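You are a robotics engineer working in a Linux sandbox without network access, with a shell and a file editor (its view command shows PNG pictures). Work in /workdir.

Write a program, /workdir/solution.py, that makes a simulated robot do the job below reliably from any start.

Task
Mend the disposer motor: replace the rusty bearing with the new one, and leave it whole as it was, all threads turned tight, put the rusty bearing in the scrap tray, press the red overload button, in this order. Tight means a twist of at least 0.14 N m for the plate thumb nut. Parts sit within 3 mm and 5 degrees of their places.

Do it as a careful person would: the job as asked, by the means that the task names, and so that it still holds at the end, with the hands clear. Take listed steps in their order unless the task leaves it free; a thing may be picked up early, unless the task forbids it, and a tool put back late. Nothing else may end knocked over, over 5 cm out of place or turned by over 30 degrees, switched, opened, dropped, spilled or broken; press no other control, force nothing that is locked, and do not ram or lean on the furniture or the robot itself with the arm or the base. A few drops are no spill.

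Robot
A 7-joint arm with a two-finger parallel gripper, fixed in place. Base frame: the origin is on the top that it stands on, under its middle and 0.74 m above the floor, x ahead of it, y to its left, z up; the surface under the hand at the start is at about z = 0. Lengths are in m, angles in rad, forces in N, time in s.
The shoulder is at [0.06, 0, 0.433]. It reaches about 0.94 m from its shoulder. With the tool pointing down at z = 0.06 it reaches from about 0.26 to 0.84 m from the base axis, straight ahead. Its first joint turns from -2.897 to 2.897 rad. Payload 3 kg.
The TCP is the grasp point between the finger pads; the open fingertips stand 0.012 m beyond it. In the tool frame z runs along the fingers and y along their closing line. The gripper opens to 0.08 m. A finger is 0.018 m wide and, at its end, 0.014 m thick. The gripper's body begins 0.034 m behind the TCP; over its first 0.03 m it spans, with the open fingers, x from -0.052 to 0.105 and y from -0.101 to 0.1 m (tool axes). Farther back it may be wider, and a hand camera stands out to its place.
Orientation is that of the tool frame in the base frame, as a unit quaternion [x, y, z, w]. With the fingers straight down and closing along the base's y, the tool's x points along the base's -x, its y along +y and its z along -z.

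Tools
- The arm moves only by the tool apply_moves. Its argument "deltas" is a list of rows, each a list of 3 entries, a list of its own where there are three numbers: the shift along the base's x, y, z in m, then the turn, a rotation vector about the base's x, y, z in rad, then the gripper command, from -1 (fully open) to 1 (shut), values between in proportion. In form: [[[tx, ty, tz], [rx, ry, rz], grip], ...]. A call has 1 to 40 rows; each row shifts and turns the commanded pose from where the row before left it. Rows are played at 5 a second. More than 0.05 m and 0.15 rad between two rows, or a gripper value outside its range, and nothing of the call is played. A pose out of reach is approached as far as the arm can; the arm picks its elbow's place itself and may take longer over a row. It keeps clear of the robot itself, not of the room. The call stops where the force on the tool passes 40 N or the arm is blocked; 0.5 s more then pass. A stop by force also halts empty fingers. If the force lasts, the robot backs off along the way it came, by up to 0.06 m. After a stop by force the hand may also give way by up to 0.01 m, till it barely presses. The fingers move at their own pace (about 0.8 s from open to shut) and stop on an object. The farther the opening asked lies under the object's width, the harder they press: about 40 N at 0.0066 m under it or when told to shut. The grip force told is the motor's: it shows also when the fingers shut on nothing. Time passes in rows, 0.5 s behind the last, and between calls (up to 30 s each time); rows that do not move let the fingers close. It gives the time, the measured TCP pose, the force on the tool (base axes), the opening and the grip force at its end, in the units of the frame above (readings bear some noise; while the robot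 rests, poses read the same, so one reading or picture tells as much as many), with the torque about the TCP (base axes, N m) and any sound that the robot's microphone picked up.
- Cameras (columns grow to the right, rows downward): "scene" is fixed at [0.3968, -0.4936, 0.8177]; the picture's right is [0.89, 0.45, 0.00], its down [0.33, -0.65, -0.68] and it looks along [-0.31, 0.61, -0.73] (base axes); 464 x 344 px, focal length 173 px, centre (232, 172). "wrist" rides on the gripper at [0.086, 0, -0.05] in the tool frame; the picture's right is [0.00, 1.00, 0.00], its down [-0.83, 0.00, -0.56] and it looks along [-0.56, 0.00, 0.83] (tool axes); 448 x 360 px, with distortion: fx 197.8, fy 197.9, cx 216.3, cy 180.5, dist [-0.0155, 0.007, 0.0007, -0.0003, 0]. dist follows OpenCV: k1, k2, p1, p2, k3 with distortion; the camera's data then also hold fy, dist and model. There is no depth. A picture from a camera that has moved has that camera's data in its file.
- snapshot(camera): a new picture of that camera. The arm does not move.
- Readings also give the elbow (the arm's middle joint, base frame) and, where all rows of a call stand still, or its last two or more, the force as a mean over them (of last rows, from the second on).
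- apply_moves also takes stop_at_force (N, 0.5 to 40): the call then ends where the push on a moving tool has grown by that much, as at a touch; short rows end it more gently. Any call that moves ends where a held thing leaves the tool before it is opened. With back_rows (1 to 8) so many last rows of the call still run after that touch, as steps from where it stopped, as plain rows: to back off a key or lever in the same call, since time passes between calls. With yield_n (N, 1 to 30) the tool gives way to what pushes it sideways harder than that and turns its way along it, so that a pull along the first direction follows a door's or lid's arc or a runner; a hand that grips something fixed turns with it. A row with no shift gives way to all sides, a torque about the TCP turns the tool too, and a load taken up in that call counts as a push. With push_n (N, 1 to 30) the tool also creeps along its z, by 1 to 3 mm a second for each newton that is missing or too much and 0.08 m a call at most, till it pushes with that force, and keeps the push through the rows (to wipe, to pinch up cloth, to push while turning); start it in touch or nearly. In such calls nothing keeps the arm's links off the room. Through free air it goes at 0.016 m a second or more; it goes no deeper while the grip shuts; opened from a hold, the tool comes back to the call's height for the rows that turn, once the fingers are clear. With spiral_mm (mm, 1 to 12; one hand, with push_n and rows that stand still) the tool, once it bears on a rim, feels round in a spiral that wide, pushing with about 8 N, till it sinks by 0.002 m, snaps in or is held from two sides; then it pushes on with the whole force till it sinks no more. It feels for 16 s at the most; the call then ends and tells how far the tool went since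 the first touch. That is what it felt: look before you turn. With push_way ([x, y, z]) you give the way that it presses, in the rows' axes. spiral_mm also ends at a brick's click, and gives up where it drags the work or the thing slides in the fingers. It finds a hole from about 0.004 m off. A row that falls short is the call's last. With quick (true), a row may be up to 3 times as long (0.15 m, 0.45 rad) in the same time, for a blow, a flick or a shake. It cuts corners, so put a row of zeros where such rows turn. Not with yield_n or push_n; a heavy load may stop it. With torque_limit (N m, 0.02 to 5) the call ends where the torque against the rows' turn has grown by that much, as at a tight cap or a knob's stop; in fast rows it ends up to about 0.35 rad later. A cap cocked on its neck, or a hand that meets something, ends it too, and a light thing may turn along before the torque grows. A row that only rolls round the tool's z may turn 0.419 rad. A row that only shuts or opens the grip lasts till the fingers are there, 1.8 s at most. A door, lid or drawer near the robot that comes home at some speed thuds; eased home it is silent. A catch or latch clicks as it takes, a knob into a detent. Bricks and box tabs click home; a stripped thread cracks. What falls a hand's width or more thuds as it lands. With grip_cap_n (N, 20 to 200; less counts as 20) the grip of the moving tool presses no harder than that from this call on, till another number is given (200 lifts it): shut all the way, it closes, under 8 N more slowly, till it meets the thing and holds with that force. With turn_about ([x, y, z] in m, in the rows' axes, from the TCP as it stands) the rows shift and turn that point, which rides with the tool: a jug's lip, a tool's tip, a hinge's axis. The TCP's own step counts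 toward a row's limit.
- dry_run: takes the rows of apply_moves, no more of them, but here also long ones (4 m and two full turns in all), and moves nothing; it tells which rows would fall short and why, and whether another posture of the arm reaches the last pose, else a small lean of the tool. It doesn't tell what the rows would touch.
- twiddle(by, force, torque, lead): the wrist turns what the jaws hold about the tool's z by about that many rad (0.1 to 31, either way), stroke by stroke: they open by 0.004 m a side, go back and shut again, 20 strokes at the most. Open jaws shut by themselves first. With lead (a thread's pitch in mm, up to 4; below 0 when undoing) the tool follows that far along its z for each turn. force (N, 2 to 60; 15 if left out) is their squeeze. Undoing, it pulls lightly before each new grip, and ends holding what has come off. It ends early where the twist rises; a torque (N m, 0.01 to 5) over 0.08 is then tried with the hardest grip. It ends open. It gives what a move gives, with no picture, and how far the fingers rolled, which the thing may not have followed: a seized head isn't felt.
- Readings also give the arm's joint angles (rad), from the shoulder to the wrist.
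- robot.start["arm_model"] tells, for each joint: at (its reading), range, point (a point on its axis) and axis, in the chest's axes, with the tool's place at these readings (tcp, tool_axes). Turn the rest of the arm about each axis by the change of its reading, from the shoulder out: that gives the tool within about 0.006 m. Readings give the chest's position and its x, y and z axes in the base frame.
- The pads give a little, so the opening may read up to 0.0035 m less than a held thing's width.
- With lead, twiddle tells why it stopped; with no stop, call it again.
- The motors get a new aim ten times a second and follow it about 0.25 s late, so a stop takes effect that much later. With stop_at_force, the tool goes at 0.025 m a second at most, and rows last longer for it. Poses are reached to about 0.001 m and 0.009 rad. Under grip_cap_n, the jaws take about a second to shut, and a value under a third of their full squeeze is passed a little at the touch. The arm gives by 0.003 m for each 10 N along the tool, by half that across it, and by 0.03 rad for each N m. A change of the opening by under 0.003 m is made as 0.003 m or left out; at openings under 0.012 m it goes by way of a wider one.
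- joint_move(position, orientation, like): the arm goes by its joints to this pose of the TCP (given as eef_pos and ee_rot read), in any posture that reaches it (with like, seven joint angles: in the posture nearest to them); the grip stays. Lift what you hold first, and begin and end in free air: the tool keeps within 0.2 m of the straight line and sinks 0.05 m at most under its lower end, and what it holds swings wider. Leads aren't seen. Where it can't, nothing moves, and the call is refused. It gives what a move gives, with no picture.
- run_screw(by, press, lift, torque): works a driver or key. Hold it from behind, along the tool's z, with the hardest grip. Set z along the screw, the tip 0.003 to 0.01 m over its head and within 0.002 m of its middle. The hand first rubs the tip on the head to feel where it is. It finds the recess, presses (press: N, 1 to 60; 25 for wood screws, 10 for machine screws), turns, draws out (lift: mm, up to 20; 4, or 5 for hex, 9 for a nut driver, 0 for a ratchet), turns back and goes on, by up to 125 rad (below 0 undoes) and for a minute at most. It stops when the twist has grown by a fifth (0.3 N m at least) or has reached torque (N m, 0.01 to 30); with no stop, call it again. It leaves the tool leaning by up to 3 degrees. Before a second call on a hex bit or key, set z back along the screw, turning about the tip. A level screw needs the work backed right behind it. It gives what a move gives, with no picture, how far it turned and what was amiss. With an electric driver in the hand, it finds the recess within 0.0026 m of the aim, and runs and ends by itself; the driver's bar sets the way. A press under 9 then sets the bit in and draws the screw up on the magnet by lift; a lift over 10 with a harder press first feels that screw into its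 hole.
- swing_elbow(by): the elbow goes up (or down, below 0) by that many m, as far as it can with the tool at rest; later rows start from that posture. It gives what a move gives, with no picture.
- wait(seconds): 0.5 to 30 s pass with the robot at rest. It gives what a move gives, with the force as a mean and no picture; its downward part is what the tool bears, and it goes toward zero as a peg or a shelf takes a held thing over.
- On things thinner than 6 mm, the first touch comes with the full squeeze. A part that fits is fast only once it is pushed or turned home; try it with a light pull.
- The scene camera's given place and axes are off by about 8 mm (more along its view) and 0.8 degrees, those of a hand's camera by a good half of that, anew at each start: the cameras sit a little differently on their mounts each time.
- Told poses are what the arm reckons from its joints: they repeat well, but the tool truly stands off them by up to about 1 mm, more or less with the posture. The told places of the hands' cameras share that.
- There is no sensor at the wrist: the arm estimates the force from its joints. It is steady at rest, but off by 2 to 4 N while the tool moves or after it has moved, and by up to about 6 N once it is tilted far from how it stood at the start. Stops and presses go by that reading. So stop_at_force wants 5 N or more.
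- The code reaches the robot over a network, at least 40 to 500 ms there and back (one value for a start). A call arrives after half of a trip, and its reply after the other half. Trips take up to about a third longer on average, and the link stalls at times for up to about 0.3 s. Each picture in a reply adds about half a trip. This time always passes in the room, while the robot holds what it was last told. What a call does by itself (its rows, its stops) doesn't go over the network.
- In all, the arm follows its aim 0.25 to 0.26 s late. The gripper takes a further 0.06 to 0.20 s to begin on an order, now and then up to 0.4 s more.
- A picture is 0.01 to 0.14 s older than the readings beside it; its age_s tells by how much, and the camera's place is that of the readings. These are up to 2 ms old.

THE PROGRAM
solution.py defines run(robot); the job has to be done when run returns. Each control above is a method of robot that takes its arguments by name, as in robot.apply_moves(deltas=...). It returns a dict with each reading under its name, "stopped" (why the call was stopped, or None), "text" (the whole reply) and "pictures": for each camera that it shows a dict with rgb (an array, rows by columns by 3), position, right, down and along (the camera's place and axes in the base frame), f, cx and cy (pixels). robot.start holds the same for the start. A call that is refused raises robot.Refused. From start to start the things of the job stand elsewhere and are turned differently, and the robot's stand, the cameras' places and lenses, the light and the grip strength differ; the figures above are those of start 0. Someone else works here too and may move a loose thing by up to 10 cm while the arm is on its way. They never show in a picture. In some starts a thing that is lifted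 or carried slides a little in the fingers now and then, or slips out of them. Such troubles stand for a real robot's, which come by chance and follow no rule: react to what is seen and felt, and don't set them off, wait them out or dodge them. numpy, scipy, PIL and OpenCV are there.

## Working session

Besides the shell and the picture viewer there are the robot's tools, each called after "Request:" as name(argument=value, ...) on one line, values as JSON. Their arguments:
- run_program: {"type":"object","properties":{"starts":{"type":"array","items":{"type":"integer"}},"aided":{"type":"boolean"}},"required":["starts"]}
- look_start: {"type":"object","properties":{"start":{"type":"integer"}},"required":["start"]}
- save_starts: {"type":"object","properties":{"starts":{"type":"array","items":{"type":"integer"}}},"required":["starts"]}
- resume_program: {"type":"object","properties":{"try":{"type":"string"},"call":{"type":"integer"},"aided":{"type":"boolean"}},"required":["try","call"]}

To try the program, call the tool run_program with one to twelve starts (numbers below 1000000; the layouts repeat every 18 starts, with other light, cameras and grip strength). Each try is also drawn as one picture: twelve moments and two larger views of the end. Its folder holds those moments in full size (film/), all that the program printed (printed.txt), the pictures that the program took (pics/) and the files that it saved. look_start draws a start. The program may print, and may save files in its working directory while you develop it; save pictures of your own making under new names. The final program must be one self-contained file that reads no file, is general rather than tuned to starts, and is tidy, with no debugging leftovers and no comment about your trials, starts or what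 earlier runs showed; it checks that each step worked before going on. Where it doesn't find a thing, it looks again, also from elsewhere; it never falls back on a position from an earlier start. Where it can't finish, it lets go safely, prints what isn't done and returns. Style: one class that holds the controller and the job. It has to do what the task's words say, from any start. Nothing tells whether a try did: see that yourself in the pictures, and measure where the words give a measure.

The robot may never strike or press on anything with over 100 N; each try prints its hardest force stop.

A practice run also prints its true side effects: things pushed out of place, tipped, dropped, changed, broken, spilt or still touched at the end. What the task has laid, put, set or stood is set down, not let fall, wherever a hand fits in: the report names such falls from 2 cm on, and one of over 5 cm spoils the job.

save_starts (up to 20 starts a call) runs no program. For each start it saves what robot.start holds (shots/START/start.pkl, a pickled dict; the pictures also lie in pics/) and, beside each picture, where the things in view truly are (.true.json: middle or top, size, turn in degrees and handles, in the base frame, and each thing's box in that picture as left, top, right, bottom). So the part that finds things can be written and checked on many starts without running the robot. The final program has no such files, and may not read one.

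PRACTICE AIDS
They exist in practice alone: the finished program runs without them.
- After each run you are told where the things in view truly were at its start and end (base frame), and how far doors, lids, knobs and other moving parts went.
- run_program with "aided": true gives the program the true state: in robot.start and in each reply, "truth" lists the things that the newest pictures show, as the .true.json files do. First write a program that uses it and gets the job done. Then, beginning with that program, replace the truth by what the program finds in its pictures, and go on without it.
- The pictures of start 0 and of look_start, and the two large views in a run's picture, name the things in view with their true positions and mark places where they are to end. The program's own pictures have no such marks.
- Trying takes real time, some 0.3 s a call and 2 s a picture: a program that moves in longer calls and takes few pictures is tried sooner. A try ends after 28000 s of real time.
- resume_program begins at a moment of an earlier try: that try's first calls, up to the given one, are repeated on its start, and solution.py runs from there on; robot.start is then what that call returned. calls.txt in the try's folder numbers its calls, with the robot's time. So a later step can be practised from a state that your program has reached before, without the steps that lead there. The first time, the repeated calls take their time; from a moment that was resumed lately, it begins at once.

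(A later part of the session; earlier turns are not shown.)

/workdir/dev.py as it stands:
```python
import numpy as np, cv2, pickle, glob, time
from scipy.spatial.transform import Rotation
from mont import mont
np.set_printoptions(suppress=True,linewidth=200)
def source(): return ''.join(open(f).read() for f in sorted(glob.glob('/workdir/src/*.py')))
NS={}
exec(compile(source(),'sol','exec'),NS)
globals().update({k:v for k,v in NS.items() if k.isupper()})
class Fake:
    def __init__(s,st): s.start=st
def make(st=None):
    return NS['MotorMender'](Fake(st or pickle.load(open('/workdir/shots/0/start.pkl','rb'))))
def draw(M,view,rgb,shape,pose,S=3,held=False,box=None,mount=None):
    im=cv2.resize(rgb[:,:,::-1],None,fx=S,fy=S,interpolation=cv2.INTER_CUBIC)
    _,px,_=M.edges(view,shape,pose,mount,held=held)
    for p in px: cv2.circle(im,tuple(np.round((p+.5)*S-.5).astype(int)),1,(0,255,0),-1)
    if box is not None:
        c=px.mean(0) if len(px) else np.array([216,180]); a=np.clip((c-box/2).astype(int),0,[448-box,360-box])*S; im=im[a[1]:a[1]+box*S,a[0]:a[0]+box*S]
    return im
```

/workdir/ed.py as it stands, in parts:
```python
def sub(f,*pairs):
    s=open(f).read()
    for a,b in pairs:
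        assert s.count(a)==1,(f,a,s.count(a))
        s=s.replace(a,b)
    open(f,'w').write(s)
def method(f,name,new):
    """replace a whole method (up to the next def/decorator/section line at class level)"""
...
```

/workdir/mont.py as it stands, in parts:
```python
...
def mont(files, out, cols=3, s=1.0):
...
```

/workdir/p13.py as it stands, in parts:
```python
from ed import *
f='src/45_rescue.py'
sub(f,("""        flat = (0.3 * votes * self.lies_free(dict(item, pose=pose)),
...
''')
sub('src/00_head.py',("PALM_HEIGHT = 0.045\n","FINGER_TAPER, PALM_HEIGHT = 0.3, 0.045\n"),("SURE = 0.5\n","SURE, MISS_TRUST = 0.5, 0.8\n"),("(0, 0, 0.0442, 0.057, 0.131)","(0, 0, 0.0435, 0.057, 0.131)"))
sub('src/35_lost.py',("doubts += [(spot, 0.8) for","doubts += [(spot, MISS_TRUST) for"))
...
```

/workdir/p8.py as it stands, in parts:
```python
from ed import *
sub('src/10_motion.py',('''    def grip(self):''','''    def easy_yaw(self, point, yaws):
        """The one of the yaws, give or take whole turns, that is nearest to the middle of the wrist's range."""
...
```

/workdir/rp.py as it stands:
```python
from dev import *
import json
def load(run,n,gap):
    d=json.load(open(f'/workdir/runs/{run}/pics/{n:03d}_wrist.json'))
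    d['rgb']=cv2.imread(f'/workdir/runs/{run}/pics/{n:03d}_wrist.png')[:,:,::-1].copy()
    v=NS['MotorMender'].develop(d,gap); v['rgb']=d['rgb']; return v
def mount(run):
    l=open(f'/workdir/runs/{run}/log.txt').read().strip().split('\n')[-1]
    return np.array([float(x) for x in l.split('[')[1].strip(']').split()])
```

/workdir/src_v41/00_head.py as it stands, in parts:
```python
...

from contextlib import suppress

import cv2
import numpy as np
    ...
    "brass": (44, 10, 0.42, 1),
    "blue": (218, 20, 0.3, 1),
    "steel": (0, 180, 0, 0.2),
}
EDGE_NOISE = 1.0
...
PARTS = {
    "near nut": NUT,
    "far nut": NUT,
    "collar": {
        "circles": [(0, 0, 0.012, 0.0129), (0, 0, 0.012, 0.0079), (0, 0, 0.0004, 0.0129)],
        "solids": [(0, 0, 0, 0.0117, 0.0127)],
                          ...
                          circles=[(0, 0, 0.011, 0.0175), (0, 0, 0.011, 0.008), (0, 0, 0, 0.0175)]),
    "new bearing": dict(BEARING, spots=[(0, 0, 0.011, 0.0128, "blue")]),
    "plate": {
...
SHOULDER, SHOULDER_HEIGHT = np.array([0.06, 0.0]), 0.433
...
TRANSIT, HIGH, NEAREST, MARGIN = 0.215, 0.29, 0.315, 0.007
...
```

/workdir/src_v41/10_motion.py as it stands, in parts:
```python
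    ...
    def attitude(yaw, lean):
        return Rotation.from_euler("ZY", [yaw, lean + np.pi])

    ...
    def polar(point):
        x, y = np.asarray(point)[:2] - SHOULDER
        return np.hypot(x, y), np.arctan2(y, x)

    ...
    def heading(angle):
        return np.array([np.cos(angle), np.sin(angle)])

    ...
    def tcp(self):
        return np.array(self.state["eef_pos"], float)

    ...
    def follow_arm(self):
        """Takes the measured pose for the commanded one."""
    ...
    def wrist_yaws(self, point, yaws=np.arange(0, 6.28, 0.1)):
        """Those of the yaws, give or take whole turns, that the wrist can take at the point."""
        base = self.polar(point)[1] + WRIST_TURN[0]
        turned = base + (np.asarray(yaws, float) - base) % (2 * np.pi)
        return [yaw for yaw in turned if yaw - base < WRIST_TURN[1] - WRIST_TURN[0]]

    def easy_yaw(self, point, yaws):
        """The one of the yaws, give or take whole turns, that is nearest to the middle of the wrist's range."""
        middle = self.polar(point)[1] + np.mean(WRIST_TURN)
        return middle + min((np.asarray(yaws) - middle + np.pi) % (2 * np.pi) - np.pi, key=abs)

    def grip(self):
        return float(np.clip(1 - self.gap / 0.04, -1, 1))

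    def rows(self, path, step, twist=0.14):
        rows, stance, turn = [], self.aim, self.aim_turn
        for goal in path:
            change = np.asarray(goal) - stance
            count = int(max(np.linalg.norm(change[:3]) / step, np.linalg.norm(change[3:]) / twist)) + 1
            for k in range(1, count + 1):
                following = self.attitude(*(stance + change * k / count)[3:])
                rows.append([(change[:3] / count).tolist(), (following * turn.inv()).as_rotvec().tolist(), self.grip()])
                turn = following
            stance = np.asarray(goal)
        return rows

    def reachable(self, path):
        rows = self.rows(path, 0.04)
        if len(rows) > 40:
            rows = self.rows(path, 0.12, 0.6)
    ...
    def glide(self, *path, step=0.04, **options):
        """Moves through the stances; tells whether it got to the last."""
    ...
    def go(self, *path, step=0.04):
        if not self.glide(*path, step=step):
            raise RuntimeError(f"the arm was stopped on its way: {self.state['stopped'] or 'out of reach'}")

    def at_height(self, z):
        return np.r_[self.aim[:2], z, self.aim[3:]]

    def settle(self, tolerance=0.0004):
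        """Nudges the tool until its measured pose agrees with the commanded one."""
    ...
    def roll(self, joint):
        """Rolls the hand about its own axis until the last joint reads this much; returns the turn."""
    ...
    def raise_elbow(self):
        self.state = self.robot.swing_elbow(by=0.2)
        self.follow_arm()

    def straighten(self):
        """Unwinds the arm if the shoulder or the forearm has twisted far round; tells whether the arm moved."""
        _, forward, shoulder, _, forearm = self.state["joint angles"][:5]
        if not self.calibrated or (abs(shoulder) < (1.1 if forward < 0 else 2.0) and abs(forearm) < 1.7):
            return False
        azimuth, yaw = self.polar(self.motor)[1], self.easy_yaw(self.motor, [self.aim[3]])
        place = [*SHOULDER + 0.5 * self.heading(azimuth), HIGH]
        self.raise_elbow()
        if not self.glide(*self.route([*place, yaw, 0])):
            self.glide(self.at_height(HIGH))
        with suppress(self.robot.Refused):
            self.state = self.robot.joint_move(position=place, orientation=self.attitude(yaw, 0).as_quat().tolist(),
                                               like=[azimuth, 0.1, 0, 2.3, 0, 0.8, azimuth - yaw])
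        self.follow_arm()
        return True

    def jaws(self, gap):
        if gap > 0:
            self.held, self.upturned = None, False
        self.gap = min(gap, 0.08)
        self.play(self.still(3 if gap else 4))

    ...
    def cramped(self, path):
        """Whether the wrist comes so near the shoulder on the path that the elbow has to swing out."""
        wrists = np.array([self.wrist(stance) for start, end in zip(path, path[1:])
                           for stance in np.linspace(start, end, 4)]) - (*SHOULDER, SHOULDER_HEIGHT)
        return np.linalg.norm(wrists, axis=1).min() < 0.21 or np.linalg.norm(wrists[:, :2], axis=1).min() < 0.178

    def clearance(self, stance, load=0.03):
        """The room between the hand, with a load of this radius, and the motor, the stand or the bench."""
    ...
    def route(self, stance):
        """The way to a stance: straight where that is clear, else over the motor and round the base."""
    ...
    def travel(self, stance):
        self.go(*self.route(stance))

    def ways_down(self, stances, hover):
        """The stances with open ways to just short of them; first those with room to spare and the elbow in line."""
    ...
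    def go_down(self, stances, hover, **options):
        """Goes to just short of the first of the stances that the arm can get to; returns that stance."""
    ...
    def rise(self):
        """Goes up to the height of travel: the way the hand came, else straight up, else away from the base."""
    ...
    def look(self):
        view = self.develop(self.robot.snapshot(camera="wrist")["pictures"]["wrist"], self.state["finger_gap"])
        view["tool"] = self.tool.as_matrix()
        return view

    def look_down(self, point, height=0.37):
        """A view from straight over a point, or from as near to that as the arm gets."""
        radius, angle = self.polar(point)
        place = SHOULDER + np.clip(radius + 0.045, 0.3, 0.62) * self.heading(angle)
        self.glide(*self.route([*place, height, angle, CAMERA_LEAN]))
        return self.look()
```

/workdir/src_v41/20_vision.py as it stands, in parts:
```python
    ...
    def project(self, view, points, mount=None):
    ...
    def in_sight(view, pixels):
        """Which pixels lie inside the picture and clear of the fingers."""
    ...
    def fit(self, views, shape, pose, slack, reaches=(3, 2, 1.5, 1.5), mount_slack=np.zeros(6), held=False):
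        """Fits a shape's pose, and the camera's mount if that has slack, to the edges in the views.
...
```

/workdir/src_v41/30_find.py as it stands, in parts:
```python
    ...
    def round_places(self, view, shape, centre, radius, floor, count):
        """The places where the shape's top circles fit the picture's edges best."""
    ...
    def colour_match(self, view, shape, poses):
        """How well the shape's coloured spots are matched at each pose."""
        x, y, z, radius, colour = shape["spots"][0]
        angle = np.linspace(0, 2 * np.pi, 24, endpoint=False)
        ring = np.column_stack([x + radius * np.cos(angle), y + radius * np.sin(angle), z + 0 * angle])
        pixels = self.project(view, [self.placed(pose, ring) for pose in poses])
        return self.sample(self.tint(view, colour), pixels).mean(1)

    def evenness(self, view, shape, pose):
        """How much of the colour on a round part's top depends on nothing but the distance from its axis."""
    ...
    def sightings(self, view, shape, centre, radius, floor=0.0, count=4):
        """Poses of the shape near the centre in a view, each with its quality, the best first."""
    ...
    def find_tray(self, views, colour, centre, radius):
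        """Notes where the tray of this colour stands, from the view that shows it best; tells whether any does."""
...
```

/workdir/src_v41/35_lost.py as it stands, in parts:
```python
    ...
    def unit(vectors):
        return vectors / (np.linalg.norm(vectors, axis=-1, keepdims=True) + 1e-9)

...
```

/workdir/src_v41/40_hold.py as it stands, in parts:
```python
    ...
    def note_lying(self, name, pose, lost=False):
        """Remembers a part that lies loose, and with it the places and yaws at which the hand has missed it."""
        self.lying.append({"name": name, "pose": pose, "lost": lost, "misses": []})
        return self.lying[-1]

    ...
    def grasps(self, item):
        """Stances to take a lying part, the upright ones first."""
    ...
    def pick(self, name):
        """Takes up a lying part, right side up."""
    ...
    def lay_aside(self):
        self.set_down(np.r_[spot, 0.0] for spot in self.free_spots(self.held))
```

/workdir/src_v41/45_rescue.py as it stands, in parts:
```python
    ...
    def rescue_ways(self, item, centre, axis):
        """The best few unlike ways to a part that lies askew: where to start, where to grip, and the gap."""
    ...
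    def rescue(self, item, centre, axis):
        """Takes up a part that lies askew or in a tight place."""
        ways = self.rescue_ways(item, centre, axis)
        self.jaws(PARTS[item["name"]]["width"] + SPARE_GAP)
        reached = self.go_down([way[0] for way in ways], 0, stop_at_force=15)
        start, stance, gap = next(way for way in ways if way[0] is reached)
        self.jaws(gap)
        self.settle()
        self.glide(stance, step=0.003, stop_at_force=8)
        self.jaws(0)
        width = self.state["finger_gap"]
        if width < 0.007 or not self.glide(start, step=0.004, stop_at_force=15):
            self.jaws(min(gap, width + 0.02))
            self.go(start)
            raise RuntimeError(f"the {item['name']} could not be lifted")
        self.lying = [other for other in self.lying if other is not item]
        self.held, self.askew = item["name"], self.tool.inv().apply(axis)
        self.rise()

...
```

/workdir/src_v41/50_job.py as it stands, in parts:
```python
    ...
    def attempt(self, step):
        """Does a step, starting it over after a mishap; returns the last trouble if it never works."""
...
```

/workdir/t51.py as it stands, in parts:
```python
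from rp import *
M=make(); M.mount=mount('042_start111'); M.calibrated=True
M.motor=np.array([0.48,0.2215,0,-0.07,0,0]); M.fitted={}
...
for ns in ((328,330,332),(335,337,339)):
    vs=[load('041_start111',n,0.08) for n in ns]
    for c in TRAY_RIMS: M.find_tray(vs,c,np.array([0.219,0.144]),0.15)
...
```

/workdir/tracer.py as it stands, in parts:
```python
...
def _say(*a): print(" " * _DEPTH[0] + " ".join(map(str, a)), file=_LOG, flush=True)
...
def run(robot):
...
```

Request:
resume_program(try="041_start103", call=251, aided=true)

```text
start 103: the program ran to its end; ended at 444 s after 6 calls; force stops 0; side effects: jam bearing is still touched; picture: runs/045_start103/film.png
truly, at the start (base frame, m): jammed disposer motor middle [0.407, 0.145, 0.083], turned 2.0 degrees; new bearing middle [0.198, 0.175, 0.01], turned 3.0 degrees; motor end plate middle [0.407, 0.145, 0.16], turned 2.0 degrees; plate thumb nut middle [0.338, 0.143, 0.16], turned 2.0 degrees; plate thumb nut middle [0.476, 0.148, 0.16], turned 2.0 degrees; jam scrap top [0.65, 0.169, 0.004], turned 8.0 degrees; red overload button middle [0.438, 0.095, 0.153], slid to -0.0 (shut 0.0, open 0.004); grinding chamber leaflet middle [0.465, 0.579, 0.813], turned 0.0 degrees
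truly, at the end (base frame, m): jammed disposer motor middle [0.407, 0.146, 0.083], turned 2.0 degrees; new bearing middle [0.531, 0.198, 0.29], turned 2.0 degrees; bronze collar middle [0.679, 0.081, 0.006], turned -58.0 degrees; motor end plate middle [0.591, 0.009, 0.01], turned 51.0 degrees; plate thumb nut middle [0.478, -0.054, 0.006], turned -110.0 degrees; plate thumb nut middle [0.408, -0.062, 0.006], turned -109.0 degrees; rusty bearing middle [0.719, 0.017, 0.006], turned -69.0 degrees; jam scrap top [0.65, 0.169, 0.004], turned 8.0 degrees; red overload button middle [0.439, 0.095, 0.153], slid to -0.0 (shut 0.0, open 0.004); scrap tray middle [0.65, 0.169, 0.011], turned 8.0 degrees; disposer motor leaflet middle [0.632, 0.489, 0.133], turned 7.0 degrees; spare bearing tray middle [0.198, 0.175, 0.006], turned 3.0 degrees
truly, parts that move: red overload button slides from 0 (shut) to 4 (open) mm: -0 at the start, -0 to -0 on the way, -0 at the end
refused [ 0.4   0.1   0.    2.3   0.    0.8  -2.89] it found no way there; nothing moved
ok [ 0.74  0.16 -0.11  2.56 -2.28 -0.3  -0.36] [ 0.7   0.16 -0.06  2.55 -2.33 -0.29 -0.3 ] [0.2796, 0.2897, 0.2173] None
ok [ 0.65  0.15 -0.08  2.5  -1.71 -0.02 -1.  ] [ 0.65  0.15 -0.08  2.49 -1.73 -0.03 -0.98] [0.4091, 0.329, 0.2494] None
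ok [ 0.57  0.13 -0.06  2.43 -1.14  0.25 -1.63] [ 0.59  0.13 -0.08  2.43 -1.14  0.24 -1.62] [0.5124, 0.2886, 0.2813] None
ok [ 0.48  0.12 -0.03  2.37 -0.57  0.53 -2.26] [ 0.48  0.12 -0.02  2.36 -0.58  0.53 -2.25] [0.55, 0.2235, 0.2945] None
ok [ 0.4   0.1   0.    2.3   0.    0.8  -2.89] [ 0.36  0.1   0.04  2.3  -0.    0.8  -2.88] [0.5292, 0.1984, 0.2996] None
```

```bash
cd /workdir && cat > t54.py <<'E'
from rp import *
import os
M=make(); M.mount=mount('042_start111'); M.calibrated=True
M.motor=np.array([0.48,0.2215,0,-0.07,0,0]); M.fitted={}
sh=PARTS['new bearing']
ims=[]
for f in sorted(glob.glob('runs/041_start111/pics/*_wrist.png')):
    n=int(os.path.basename(f)[:3])
    if n>400 or 60<n<322 or n==0: continue
    true=np.array([0.219,0.144,0.004,0,0,0]) if n<=322 else np.array([0.2,0.168,0.004,0,0,0])
    v=load('041_start111',n,0.08)
    px=M.project(v,true[:3])
    if not M.in_sight(v,px): continue
    rp=M.round_places(v,sh,true,0.25,0.0,10)
    rank=[i for i,p in enumerate(rp) if np.linalg.norm(p-true[:2])<0.008]
    pose,_,share=M.fit([v],sh,true,[0.004,0.004,0.003,0,0,0])
    s=[round(float(q),2) for q,p in M.sightings(v,sh,true,0.25,count=10) if np.linalg.norm((p-true)[:2])<0.008]
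    print(n,'dist %.2f'%np.linalg.norm(v['origin']-true[:3]),'rank',rank,'share %.2f match %.2f even %.2f'%(share,M.colour_match(v,sh,[pose])[0],M.evenness(v,sh,pose)),s)
    u,w=px.astype(int); im=cv2.copyMakeBorder(v['rgb'][:,:,::-1],20,20,20,20,0)[w:w+40,u:u+40]; im=cv2.resize(im,None,fx=4,fy=4,interpolation=cv2.INTER_NEAREST); cv2.putText(im,str(n),(2,14),0,0.5,(0,255,255),1); ims.append(im)
mont(ims,'v.png',9)
E
python3 t54.py
```

```text
3 dist 0.51 rank [5] share 0.57 match 0.01 even 0.53 []
6 dist 0.59 rank [0] share 0.46 match 0.36 even 0.82 [0.45]
8 dist 0.46 rank [2] share 0.51 match 0.13 even 0.84 []
11 dist 0.40 rank [0] share 0.79 match 0.87 even 0.67 [0.72]
18 dist 0.42 rank [0] share 0.67 match 0.99 even 0.96 []
21 dist 0.47 rank [0] share 0.44 match 1.00 even 0.84 []
25 dist 0.38 rank [0] share 0.83 match 0.15 even 0.97 []
27 dist 0.39 rank [0] share 0.78 match 0.31 even 0.95 [0.71]
29 dist 0.39 rank [0] share 0.82 match 0.89 even 0.97 [0.78]
32 dist 0.38 rank [0] share 0.91 match 0.16 even 0.98 []
34 dist 0.40 rank [0] share 0.70 match 0.17 even 0.95 []
36 dist 0.39 rank [0] share 0.82 match 0.80 even 0.97 [0.76]
39 dist 0.44 rank [0] share 0.83 match 0.98 even 0.97 [0.74]
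41 dist 0.49 rank [0] share 0.78 match 1.00 even 0.96 [0.78]
43 dist 0.48 rank [0] share 0.78 match 1.00 even 0.96 [0.71]
46 dist 0.43 rank [0] share 0.74 match 0.33 even 0.95 [0.69]
48 dist 0.45 rank [0] share 0.80 match 0.38 even 0.97 [0.73]
50 dist 0.41 rank [0] share 0.76 match 0.40 even 0.97 [0.71]
58 dist 0.32 rank [0] share 0.91 match 1.00 even 0.96 [0.88]
322 dist 0.17 rank [0] share 0.79 match 1.00 even 0.94 [0.81]
324 dist 0.14 rank [0] share 0.70 match 0.75 even 0.58 [0.65]
328 dist 0.38 rank [4] share 0.72 match 0.00 even 0.96 []
330 dist 0.38 rank [0] share 0.86 match 0.27 even 0.96 [0.72]
332 dist 0.39 rank [0] share 0.84 match 0.71 even 0.90 [0.83]
335 dist 0.34 rank [0] share 0.80 match 0.33 even 0.95 [0.76]
337 dist 0.37 rank [0] share 0.72 match 0.36 even 0.93 [0.59]
339 dist 0.35 rank [0] share 0.72 match 0.90 even 0.94 [0.71]
363 dist 0.38 rank [4] share 0.84 match 0.00 even 0.98 []
365 dist 0.38 rank [4] share 0.81 match 0.02 even 0.93 []
367 dist 0.38 rank [2] share 0.85 match 0.16 even 0.92 []
369 dist 0.34 rank [0] share 0.77 match 0.30 even 0.95 [0.69]
372 dist 0.37 rank [0] share 0.66 match 0.37 even 0.93 [0.61]
374 dist 0.35 rank [0] share 0.72 match 0.82 even 0.91 [0.76]
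376 dist 0.39 rank [0] share 0.92 match 1.00 even 0.93 [0.9]
378 dist 0.44 rank [0] share 0.87 match 1.00 even 0.95 [0.85]
380 dist 0.44 rank [0] share 0.80 match 1.00 even 0.94 [0.79]
382 dist 0.45 rank [0] share 0.82 match 0.70 even 0.95 [0.72]
384 dist 0.48 rank [0] share 0.70 match 0.96 even 0.95 [0.7]
386 dist 0.43 rank [0] share 0.75 match 0.42 even 0.96 [0.72]
389 dist 0.39 rank [0] share 0.75 match 0.78 even 0.64 [0.72]
```

View /workdir/v.png

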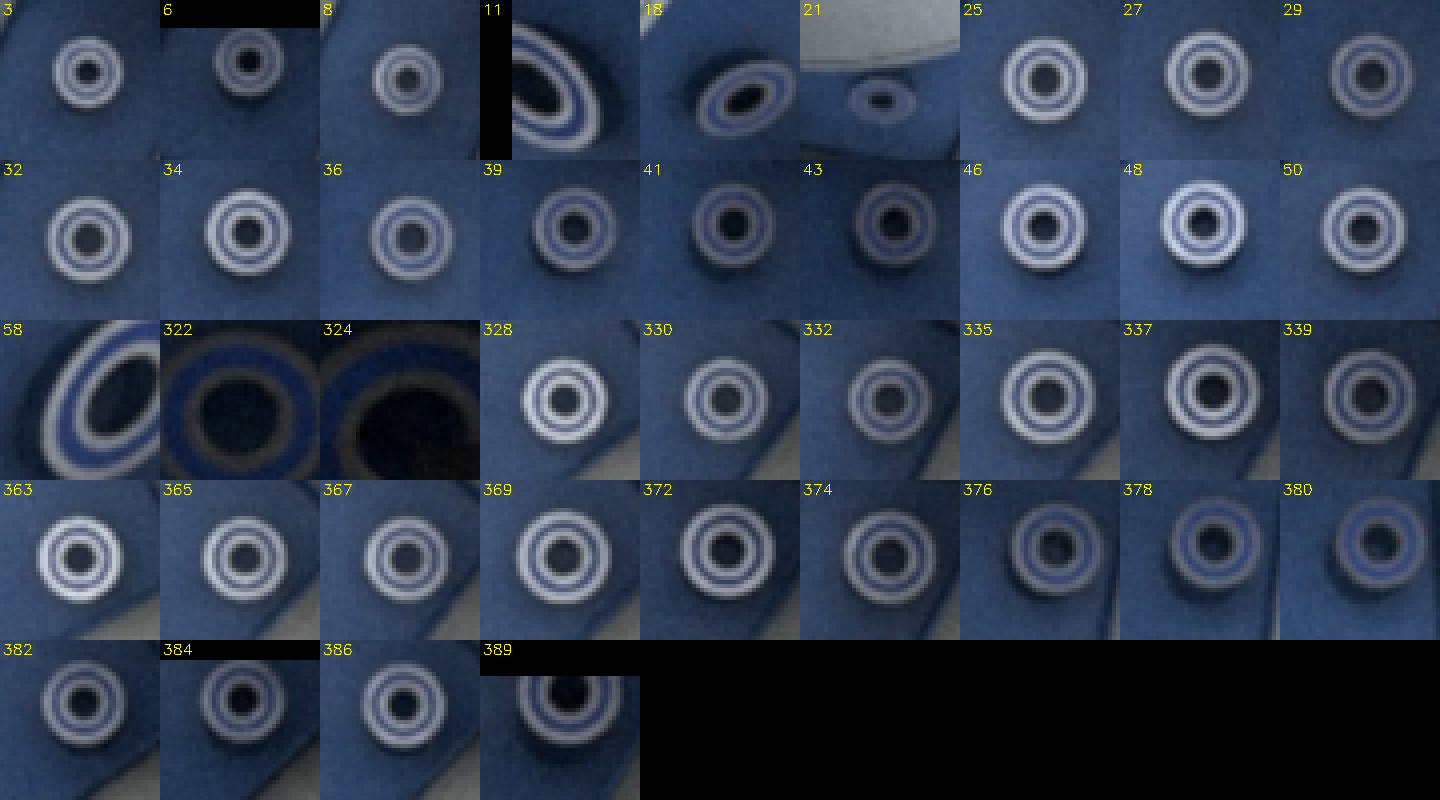

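```bash
cd /workdir && cat > t55.py <<'E'
from rp import *
import os,sys
from multiprocessing import Pool
T=json.load(open('truth18.json'))
def one(run):
    s=int(run.split('start')[1]); t=T[str(s%18)]
    M=make(); M.mount=mount(run); M.calibrated=True
    m=t['jammed disposer motor']; M.motor=np.array([m[0],m[1],0,np.radians(m[3]),0,0])
    true=np.array(t['new bearing'][:2])
    ns=[int(os.path.basename(f)[:3]) for f in sorted(glob.glob(f'runs/{run}/pics/*_wrist.png'))]
    vs=[load(run,n,0.08) for n in ns[1:12] ]
    vs=[v for v in vs if v['origin'][2]>0.4][:3]
    out=[run]
    for least in (0.3,0.22,0.16):
        NS['COLOURS']['seal']=(222,20,least,1)
        sh=dict(PARTS['new bearing'],spots=[(0,0,0.011,0.0128,'seal')])
        seen=[(q,p) for v in vs for q,p in M.sightings(v,sh,M.motor,0.42,count=10)]
        tq=sum(q for q,p in seen if np.linalg.norm(p[:2]-true)<0.012)
        f=[(q,p) for q,p in seen if np.linalg.norm(p[:2]-true)>=0.012]
        fq=max([sum(q for q,o in f if np.linalg.norm((o-p)[:2])<0.007) for _,p in f],default=0)
        out.append('%.2f/%.2f'%(tq,fq))
    return out
runs=[os.path.basename(r) for r in sorted(glob.glob('runs/03[345]_*')+glob.glob('runs/038_*')+glob.glob('runs/042_*'))]
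with Pool(6) as p:
    for o in p.map(one,runs): print(*o)
E
nproc; time python3 t55.py
```

```text
2multiprocessing.pool.RemoteTraceback: 
"""
Traceback (most recent call last):
  File "/workdir/t55.py", line 11, in one
    vs=[load(run,n,0.08) for n in ns[1:12] ]
        ~~~~^^^^^^^^^^^^
  File "/workdir/rp.py", line 4, in load
    d=json.load(open(f'/workdir/runs/{run}/pics/{n:03d}_wrist.json'))
                ~~~~^^^^^^^^^^^^^^^^^^^^^^^^^^^^^^^^^^^^^^^^^^^^^^^^
FileNotFoundError: [Errno 2] No such file or directory: '/workdir/runs/035_start68/pics/100_wrist.json'
"""

The above exception was the direct cause of the following exception:

Traceback (most recent call last):
  File "/workdir/t55.py", line 25, in <module>
    for o in p.map(one,runs): print(*o)
             ~~~~~^^^^^^^^^^
FileNotFoundError: [Errno 2] No such file or directory: '/workdir/runs/035_start68/pics/100_wrist.json'

real	0m48.796s
user	1m30.827s
sys	0m4.019s
```

```bash
cd /workdir && sed -i "s|ns=\[int(os.path.basename(f)\[:3\]) for f in sorted(glob.glob(f'runs/{run}/pics/\*_wrist.png'))\]|ns=sorted(int(os.path.basename(f).split('_')[0]) for f in glob.glob(f'runs/{run}/pics/*_wrist.png'))|; s/Pool(6)/Pool(2)/" t55.py && time python3 t55.py | column -c 200
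```

```text
bash: column: command not found
Exception ignored on flushing sys.stdout:
BrokenPipeError: [Errno 32] Broken pipe

real	0m58.537s
user	1m38.973s
sys	0m4.867s
```

```bash
cd /workdir && python3 t55.py | paste - - - 
```

```text
033_start54 1.94/0.00 1.97/0.00 1.97/0.00	033_start55 1.76/0.00 1.66/0.00 1.66/0.00	033_start56 2.80/0.32 2.77/0.32 2.77/0.32
033_start57 2.51/0.00 2.75/0.00 2.75/0.00	033_start58 2.54/0.00 2.54/0.00 2.54/0.00	033_start59 1.37/0.00 1.41/0.00 1.30/0.00
033_start60 2.82/0.26 2.82/0.26 2.82/0.26	033_start61 2.37/0.22 2.37/0.22 2.37/0.22	033_start62 2.84/0.00 2.84/0.00 2.84/0.00
033_start63 2.73/0.27 2.73/0.27 2.73/0.27	033_start64 0.81/0.00 0.81/0.00 0.81/0.00	033_start65 1.81/0.34 1.81/0.34 1.79/0.34
034_start56 2.78/0.34 2.77/0.34 2.76/0.34	034_start57 2.48/0.00 2.69/0.00 2.69/0.00	034_start58 2.59/0.22 2.58/0.22 2.58/0.22
034_start59 0.89/0.00 1.50/0.00 1.35/0.00	034_start60 2.81/0.29 2.81/0.00 2.81/0.00	034_start64 0.79/0.00 0.79/0.00 0.79/0.00
034_start65 1.78/0.33 1.79/0.33 1.79/0.33	034_start66 1.91/0.00 1.91/0.00 1.91/0.00	034_start67 2.84/0.00 2.85/0.00 2.85/0.00
034_start68 0.42/0.00 0.70/0.00 0.70/0.00	034_start69 1.41/0.33 1.41/0.33 1.33/0.33	034_start70 2.12/0.00 2.39/0.00 2.39/0.00
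035_start58 2.59/0.31 2.59/0.31 2.60/0.31	035_start66 1.91/0.00 1.91/0.00 1.91/0.00	035_start67 2.85/0.00 2.86/0.00 2.86/0.00
035_start68 1.13/0.00 1.13/0.00 1.13/0.00	035_start69 1.40/0.00 1.40/0.00 1.40/0.00	035_start70 2.39/0.28 2.39/0.28 2.39/0.00
035_start71 2.42/0.00 2.42/0.00 2.42/0.00	035_start72 2.89/0.00 2.89/0.00 2.89/0.00	035_start74 0.51/0.48 0.67/0.48 0.67/0.48
035_start77 2.54/0.33 2.54/0.33 2.53/0.33	035_start78 2.22/0.00 2.11/0.00 2.11/0.00	035_start83 2.79/0.34 2.79/0.34 2.79/0.34
038_start72 2.90/0.00 2.90/0.00 2.90/0.00	038_start73 1.14/0.00 1.16/0.00 1.23/0.00	038_start75 2.88/0.00 2.88/0.00 2.88/0.00
038_start76 2.34/0.31 2.34/0.31 2.34/0.31	038_start79 1.96/0.00 1.83/0.21 1.83/0.21	038_start80 1.84/0.22 1.86/0.22 1.86/0.22
038_start81 2.74/0.00 2.75/0.00 2.75/0.00	038_start82 0.41/0.00 0.96/0.00 0.96/0.00	038_start84 1.95/0.00 1.94/0.00 1.94/0.00
038_start85 1.93/0.00 1.91/0.00 1.88/0.00	038_start87 2.41/0.34 2.41/0.34 2.58/0.34	038_start88 2.56/0.00 2.58/0.00 2.58/0.00
042_start103 2.44/0.24 2.44/0.24 2.44/0.24	042_start111 0.45/0.00 1.59/0.00 1.53/0.00	
```

```bash
cd /workdir && python3 - <<'E'
from ed import sub
sub('src/00_head.py',('''    "blue": (218, 20, 0.3, 1),
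''','''    "blue": (218, 20, 0.3, 1),
    "pale blue": (222, 20, 0.16, 1),
'''),('spots=[(0, 0, 0.011, 0.0128, "blue")]),','spots=[(0, 0, 0.011, 0.0128, "pale blue"), (0, 0, 0.011, 0.0128, "blue")]),'))
E
grep -n '"spots"' src/*.py | grep -v 00_head
cat > t56.py <<'E'
from rp import *
from multiprocessing import Pool
import sys
T=json.load(open('truth18.json'))
def setup(k):
    t=T[str(k)]; M=make(); M.calibrated=True; M.fitted={}
    m=t['jammed disposer motor']; M.motor=np.array([m[0],m[1],0,np.radians(m[3]),0,0])
    b=t['new bearing']; a=np.radians(b[3]); R=np.array([M.heading(a),M.heading(a+np.pi/2)])
    corners=b[:2]+np.array([[-1,-1],[1,-1],[1,1],[-1,1]])*(0.065,0.055)@R
    M.trays['blue']={"middle": corners.mean(0), "sides": corners[[1, 3]] - corners[0],"rim": np.linspace(corners, np.roll(corners, 1, 0), 20).reshape(-1, 2)}
    M.aim=np.r_[M.motor[:2],0.215,M.polar(M.motor)[1]+0.8,0]; M.aim_turn=M.attitude(*M.aim[3:])
    M.reachable=lambda path: True
    return M,np.array(b[:2]),R
def count(M,stances,hover):
    out=[]
    for s in stances:
        w=next(M.ways_down([s],hover),None)
        if w: out.append(s)
        if len(out)>=5: break
    return len(out)
def one(k):
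    M,c,R=setup(k); lines=[]
    for dy in (0.03,0.015,0,-0.015,-0.03):
        l=''
        for dx in (-0.04,-0.02,0,0.02,0.04):
            p=c+np.array([dx,dy])@R
            M.lying=[]; item=M.note_lying('new bearing',np.r_[p,0.004,0,0,0])
            a=count(M,M.grasps(item),0.065)
            item['lost']=True
            b='-' if a>=3 else count(M,[w[0] for w in M.rescue_ways(item,np.r_[p,0.0095],np.array([0,0,1.]))],0)
            l+=f' {a}/{b}'
        lines.append(l)
    return k,c,lines
if __name__=='__main__':
  with Pool(2) as p:
    res=p.map(one,[int(x) for x in sys.argv[1:]] or range(18))
  for i in range(0,len(res),6):
    print(' | '.join(f'{k:2d} {c[0]:.3f},{c[1]:.3f}    '.ljust(20)[:20] for k,c,_ in res[i:i+6]))
    for j in range(5): print(' | '.join(l[j] for _,_,l in res[i:i+6]))
E
time python3 t56.py
```

```text
src/30_find.py:30:            spot = shape["spots"][0]
src/30_find.py:41:        x, y, z, radius, colour = shape["spots"][0]
src/35_lost.py:49:        *_, z, radius, colour = shape["spots"][-1]
src/35_lost.py:150:        coarse, fine = ([self.evidence(view, shape["spots"][-1][4], blur) for view in views] for blur in (1.3, 0.6))
 0 0.244,0.137       |  1 0.256,0.088       |  2 0.057,0.248       |  3 0.219,0.144       |  4 -0.057,0.262      |  5 0.061,0.250      
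 0/5 5/- 5/- 5/- 0/5 |  0/5 1/5 5/- 5/- 0/5 |  0/5 4/- 5/- 5/- 0/5 |  0/5 0/5 0/5 3/- 0/5 |  0/5 5/- 5/- 5/- 0/5 |  0/5 0/5 1/5 3/- 0/5
 5/- 5/- 5/- 5/- 5/- |  5/- 5/- 5/- 5/- 5/- |  0/5 3/- 5/- 5/- 5/- |  4/- 5/- 5/- 5/- 5/- |  0/5 5/- 5/- 5/- 0/5 |  0/5 2/5 5/- 5/- 5/-
 5/- 5/- 5/- 5/- 5/- |  5/- 5/- 5/- 5/- 5/- |  0/5 0/5 3/- 5/- 5/- |  4/- 5/- 5/- 5/- 5/- |  0/5 5/- 5/- 5/- 0/5 |  0/5 0/5 5/- 5/- 5/-
 5/- 5/- 5/- 5/- 5/- |  5/- 5/- 5/- 5/- 5/- |  0/0 0/5 0/5 4/- 3/- |  4/- 5/- 5/- 5/- 5/- |  0/5 2/5 3/- 5/- 0/5 |  0/0 0/5 2/5 5/- 5/-
 0/5 1/5 3/- 5/- 0/5 |  0/5 2/5 5/- 5/- 0/5 |  0/0 0/3 0/5 0/5 0/5 |  0/5 0/5 0/5 3/- 0/5 |  0/5 0/5 0/5 0/5 0/5 |  0/0 0/5 0/5 0/5 0/5
 6 0.044,0.246       |  7 0.284,0.132       |  8 0.239,0.109       |  9 0.300,0.056       | 10 0.204,0.156       | 11 -0.009,0.279     
 0/5 5/- 5/- 5/- 0/5 |  0/5 5/- 5/- 5/- 0/5 |  0/5 5/- 5/- 5/- 0/5 |  0/5 5/- 5/- 5/- 0/5 |  0/5 1/5 0/5 0/5 0/5 |  0/5 5/- 5/- 5/- 0/5
 0/5 4/- 5/- 5/- 0/5 |  5/- 5/- 5/- 5/- 5/- |  5/- 5/- 5/- 5/- 5/- |  5/- 5/- 5/- 5/- 5/- |  0/5 3/- 5/- 4/- 1/5 |  3/- 5/- 5/- 5/- 5/-
 0/5 0/5 2/5 5/- 0/5 |  5/- 5/- 5/- 5/- 5/- |  5/- 5/- 5/- 5/- 5/- |  5/- 5/- 5/- 5/- 5/- |  0/5 2/5 3/- 3/- 1/5 |  1/5 5/- 5/- 5/- 5/-
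 0/5 0/5 0/5 1/5 0/5 |  5/- 5/- 5/- 5/- 5/- |  5/- 5/- 5/- 5/- 5/- |  5/- 5/- 5/- 5/- 5/- |  0/5 1/5 4/- 2/5 1/5 |  0/5 5/- 5/- 5/- 5/-
 0/0 0/5 0/5 0/5 0/5 |  0/5 5/- 5/- 5/- 0/5 |  0/5 1/5 3/- 5/- 0/5 |  0/5 5/- 5/- 5/- 0/5 |  0/5 0/5 0/5 0/5 0/5 |  0/5 1/5 1/5 2/5 0/5
12 0.204,0.082       | 13 0.198,0.175       | 14 0.191,0.181       | 15 0.299,0.119       | 16 -0.028,0.307      | 17 0.297,0.208      
 0/5 0/5 0/5 3/- 0/5 |  0/5 1/5 3/- 4/- 0/5 |  0/0 0/5 0/5 0/5 0/5 |  0/5 5/- 5/- 5/- 0/5 |  0/5 4/- 5/- 5/- 0/5 |  0/5 5/- 5/- 5/- 0/5
 0/5 5/- 5/- 5/- 5/- |  0/5 2/5 5/- 5/- 5/- |  0/5 1/5 5/- 5/- 5/- |  5/- 5/- 5/- 5/- 5/- |  5/- 5/- 5/- 5/- 5/- |  5/- 5/- 5/- 5/- 5/-
 0/5 5/- 5/- 5/- 5/- |  0/5 1/5 5/- 5/- 5/- |  0/5 3/- 5/- 5/- 5/- |  5/- 5/- 5/- 5/- 5/- |  5/- 5/- 5/- 5/- 5/- |  5/- 5/- 5/- 5/- 5/-
 0/5 4/- 5/- 5/- 5/- |  0/5 2/5 5/- 5/- 2/5 |  0/5 5/- 5/- 5/- 5/- |  5/- 5/- 5/- 5/- 5/- |  5/- 5/- 5/- 5/- 5/- |  5/- 5/- 5/- 5/- 5/-
 0/5 0/5 0/5 1/5 0/5 |  0/5 0/5 0/5 0/5 0/5 |  0/5 0/5 2/5 5/- 0/5 |  0/5 5/- 5/- 5/- 0/5 |  0/5 2/5 4/- 5/- 0/5 |  0/5 5/- 5/- 5/- 0/5
real	1m53.589s
user	3m28.169s
sys	0m0.123s
```

```bash
cd /workdir && for r in $(ls runs | cut -c1-3 | sort -u); do n=0; forced=0; for d in runs/${r}_*; do [ -f $d/log.txt ] || continue; grep -q "R drop" $d/log.txt && forced=1; n=$((n+1)); done; [ $n -gt 0 ] && [ $forced = 0 ] && echo "$r n=$n put_on=$(cat runs/${r}_*/log.txt | grep -c '^> put_on') : $(for d in runs/${r}_*; do grep -h -E '^!! .*(slipped|not seen where|does not lie flat|motor has moved)' $d/log.txt 2>/dev/null| sed -e "s/.*RuntimeError('the /${d##*start}:/" -e "s/ slipped out.*/-SLIP/" -e "s/ is not seen.*/-GONE/" -e "s/ does not lie.*/-NF/" ; done | tr '\n' ',' | cut -c1-400)"; done
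```

```text
004 n=1 put_on=0 : 
005 n=1 put_on=0 : 
006 n=1 put_on=0 : 
007 n=1 put_on=0 : 
008 n=1 put_on=0 : 
009 n=1 put_on=0 : 
010 n=12 put_on=0 : 
011 n=4 put_on=6 : 
012 n=8 put_on=44 : 
013 n=1 put_on=0 : 
014 n=1 put_on=0 : 
015 n=1 put_on=0 : 
016 n=7 put_on=0 : 
017 n=3 put_on=2 : 
018 n=12 put_on=58 : 
020 n=2 put_on=0 : 
022 n=2 put_on=0 : 
024 n=12 put_on=66 : 
025 n=6 put_on=0 : 
029 n=12 put_on=0 : 
030 n=12 put_on=0 : 
031 n=12 put_on=0 : 
032 n=12 put_on=0 : 
033 n=12 put_on=63 : 
034 n=12 put_on=0 : 
036 n=6 put_on=0 : 
037 n=10 put_on=0 : 
039 n=5 put_on=0 : 
040 n=5 put_on=0 : 
042 n=2 put_on=2 : 
043 n=1 put_on=0 : 
044 n=1 put_on=0 : 
045 n=1 put_on=0 : 
```

```bash
cd /workdir && for r in 012 018 024 033; do for d in runs/${r}_*; do echo "$(basename $d): $(grep -h -E '^ *!! (take_off|put_on|scrap|press|survey)' $d/log.txt | sed -e "s/.*RuntimeError//" | cut -c1-50 | tr '\n' ' ' | cut -c1-250)"; done; done | grep -v ": $"; python3 - <<'E'
# natural slips in the last unaided batch: count searches (triples of snapshots)
import glob
for d in sorted(glob.glob('/workdir/runs/041_*')):
    L=[l.split()[3] for l in open(d+'/calls.txt')]
    print(d[-3:],L.count('snapshot'),L.count('joint_move'),end=' | ')
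E
```

```text
012_start10: ('the hand finds no way down to the place') ('the hand finds no way down to the place') ('the hand finds no way down to the place') ('the hand finds no way down to the place') ('the hand finds no way down to the place') 
012_start11: ('the arm was stopped on its way: out of reach') ('the arm was stopped on its way: out of reach') ('the scrap tray was not found') ('the scrap tray was not found') ('the scrap tray was not found') ('the scrap tray was not found') ('the scrap tray was
012_start13: ('the nut slipped out of the fingers') ('the arm was stopped on its way: out of reach') ('the hand finds no way down to the place') ('the hand finds no way down to the place') ('the hand finds no way down to the place') ('the hand finds no way down t
012_start14: ('the arm was stopped on its way: out of reach') ('the collar could not be taken up') ('the collar could not be taken up') ('the collar could not be taken up') ('the collar could not be taken up') ('the collar could not be taken up') 
012_start16: ('a thumb nut did not come off') 
012_start2: ('the hand finds no way down to the place') ('the hand finds no way down to the place') ('the hand finds no way down to the place') ('the hand finds no way down to the place') ('the hand finds no way down to the place') 
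012_start5: ('the scrap tray was not found') ('the scrap tray was not found') ('the scrap tray was not found') ('the scrap tray was not found') ('the scrap tray was not found') 
018_start0: ('the collar is not seen on its seat') ('the collar is not seen on its seat') 
018_start10: ('the hand finds no way down to the place') ('the hand finds no way down to the place') ('the hand finds no way down to the place') ('the hand finds no way down to the place') ('the hand finds no way down to the place') 
018_start11: ('the arm was stopped on its way: out of reach') 
018_start13: ('the nut slipped out of the fingers') ('the arm was stopped on its way: out of reach') ('the new bearing slipped out of the fingers') 
018_start14: ('the arm was stopped on its way: out of reach') 
018_start16: ('the nut slipped out of the fingers') ('the collar slipped out of the fingers') ('the collar was not found') ('the collar was not found') ('the collar was not found') ('the collar was not found') ('the collar was not found') 
018_start6: ('the new bearing could not be taken up') 
024_start39: ('the nut slipped out of the fingers') ('the plate slipped out of the fingers') 
024_start46: ('a thumb nut did not get tight') ('the nut slipped out of the fingers') 
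024_start52: ('the collar does not lie flat') ('the collar slipped out of the fingers') 
024_start53: ('the nut slipped out of the fingers') ('the rusty bearing slipped out of the fingers') ('the nut slipped out of the fingers') 
033_start54: ('the new bearing does not lie flat') 
033_start55: ('the near nut slipped out of the fingers') ('the near nut was not gripped on its seat') 
033_start58: ('the arm was stopped on its way: out of reach') 
033_start59: ('the near nut slipped out of the fingers') ('the near nut is not seen where it lay') 
033_start60: ('the far nut slipped out of the fingers') 
033_start63: ('the collar is not seen where it lay') 
100 67 1 | 101 67 1 | 102 93 1 | 103 37 0 | 104 143 0 | 105 56 0 | 106 73 2 | 107 56 0 | 108 70 0 | 109 68 0 | 110 63 1 | 111 218 3 | 
```

```bash
cd /workdir && python3 - <<'E'
from ed import sub, method
method('src/10_motion.py','rows','''
    def rows(self, path, step, twist=0.14):
        rows, stance, turn = [], self.aim, self.aim_turn
        for goal in path:
            change = np.asarray(goal) - stance
            awry = (turn * self.attitude(*stance[3:]).inv()).as_rotvec()
            turning = np.linalg.norm(change[3:]) + np.linalg.norm(awry)
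            count = int(max(np.linalg.norm(change[:3]) / step, turning / twist)) + 1
            for share in np.arange(1, count + 1) / count:
                following = Rotation.from_rotvec(awry * (1 - share)) * self.attitude(*(stance + change * share)[3:])
                rows.append([(change[:3] / count).tolist(), (following * turn.inv()).as_rotvec().tolist(), self.grip()])
                turn = following
            stance = np.asarray(goal)
        return rows
''')
method('src/10_motion.py','straighten','''
    def tool_at(self, joints):
        """The tool's place and turn with the arm's joints at these angles."""
        model = self.robot.start["arm_model"]
        place, turn = np.array(model["tcp"]), Rotation.from_matrix(np.transpose(model["tool_axes"]))
        for k in reversed(range(len(joints))):
            swing = Rotation.from_rotvec((joints[k] - model["at"][k]) * np.array(model["axis"][k]))
            place, turn = model["point"][k] + swing.apply(place - model["point"][k]), swing * turn
        return place + (0, 0, SHOULDER_HEIGHT), turn

    def by_joints(self, place, turn, like):
        """Goes by the joints to a pose, in the posture nearest to the given one; tells whether there was a way."""
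        try:
            self.state = self.robot.joint_move(position=np.asarray(place).tolist(), orientation=turn.as_quat().tolist(),
                                               like=np.asarray(like).tolist())
        except self.robot.Refused:
            return False
        self.follow_arm()
        return True

    def hops(self, goal):
        """Postures on the way to the goal, with the elbow opened as far as it takes to keep the hand up."""
        start = np.array(self.state["joint angles"])
        share = np.linspace(0, 1, int(np.abs(goal - start).max() / 0.6) + 3)[1:-1, None]
        for opened in (0, 0.2, 0.4, 0.6):
            postures = start + share * (goal - start) - opened * np.sin(np.pi * share) * np.eye(7)[3]
            if all(self.tool_at(posture)[0][2] > min(self.tcp[2], HIGH) - 0.01 for posture in postures):
                return postures
        return []

    def straighten(self):
        """Unwinds the arm if the shoulder or the forearm has twisted far round; tells whether the arm moved."""
        _, forward, shoulder, _, forearm = self.state["joint angles"][:5]
        if not self.calibrated or (abs(shoulder) < (1.1 if forward < 0 else 2.0) and abs(forearm) < 1.7):
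            return False
        azimuth, yaw = self.polar(self.motor)[1], self.easy_yaw(self.motor, [self.aim[3]])
        place, turn = [*SHOULDER + 0.5 * self.heading(azimuth), HIGH], self.attitude(yaw, 0)
        plain = np.array([azimuth, 0.1, 0, 2.3, 0, 0.8, azimuth - yaw])
        self.raise_elbow()
        if not self.glide(*self.route([*place, yaw, 0])):
            self.glide(self.at_height(HIGH))
        if not self.by_joints(place, turn, plain):
            for posture in self.hops(plain):
                self.by_joints(*self.tool_at(posture), posture)
            self.by_joints(place, turn, plain)
        return True
''')
sub('src/00_head.py',('from contextlib import suppress\n\n',''))
sub('src/45_rescue.py',('''        self.jaws(gap)
        self.settle()
        self.glide(stance, step=0.003, stop_at_force=8)
''','''        self.jaws(gap)
        if axis[2] > np.cos(0.2):
            for _, pose in self.sightings(self.look(), PARTS[item["name"]], centre, 0.008, item["pose"][2])[:1]:
                start, stance = (goal + np.r_[(pose[:3] - centre)[:2], 0, 0, 0] for goal in (start, stance))
                self.go(start)
        self.settle()
        self.glide(stance, step=0.003, stop_at_force=8)
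'''))
E
grep -n suppress src/*.py; cat > e13.py <<'E'


def experiment(M):
    rng = np.random.default_rng(int(abs(M.tcp[0] * 1e4 + M.tcp[1] * 1e5)))
    print(M.attempt(M.survey))
    item = M.lying[0]; centre = item["pose"][:2].copy()
    views = [M.look_down(centre, 0.3)]
    M.find_tray(views, "blue", centre, 0.1)
    sides = M.trays["blue"]["sides"]; sides = M.unit(sides[np.argsort(-np.linalg.norm(sides, axis=1))])
    M.trays.pop("blue")
    def fetch():
        M.pick("new bearing")
    out = []
    for k in range(4):
        n = [0]
        def step():
            n[0] += 1; fetch()
        tr = M.attempt(step)
        _say("R result", k, tr, n[0], M.state["clock"]); out.append((n[0], int(M.state["clock"]), str(tr)[:40] if tr else "ok"))
        if tr or k == 3: break
        M.lay_aside(); M.pick("new bearing")
        for _ in range(50):
            off = rng.uniform(-1, 1, 2) * (0.036, 0.028)
            target = centre + off @ sides
            if np.abs(off / (0.036, 0.028)).max() > 0.6 and (k == 2 or M.polar(target)[0] < M.polar(centre)[0] + 0.005): break
        done = False
        for z in (0.02, 0.04, 0.07):
            for lean in (0, 0.25, -0.25, 0.4, 0.55):
                st = [np.r_[np.r_[target, z] - M.attitude(y, lean).apply(M.hold[0]), y, lean] for y in M.wrist_yaws(target, np.arange(0, 6.28, 0.3))]
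                st = sorted([s for s in st if M.clearance(s) > 0.01 and not M.cramped([s, s])], key=lambda s: -M.clearance(s))[:2]
                try:
                    M.go_down(st, 0); done = True; break
                except RuntimeError: pass
            if done: break
        _say("R drop", off, target, z, lean, done)
        if not done: M.lay_aside(); continue
        M.jaws(0.042); M.rise(); M.straighten()
        M.note_lying("new bearing", np.r_[centre, 0.004, 0, 0, 0])
        M.travel(np.r_[M.motor[:2], 0.23, M.polar(M.motor)[1] + 0.8, 0])
    print(out)
E
./build.sh dev e13.py
```

```text
1892 solution.py
```

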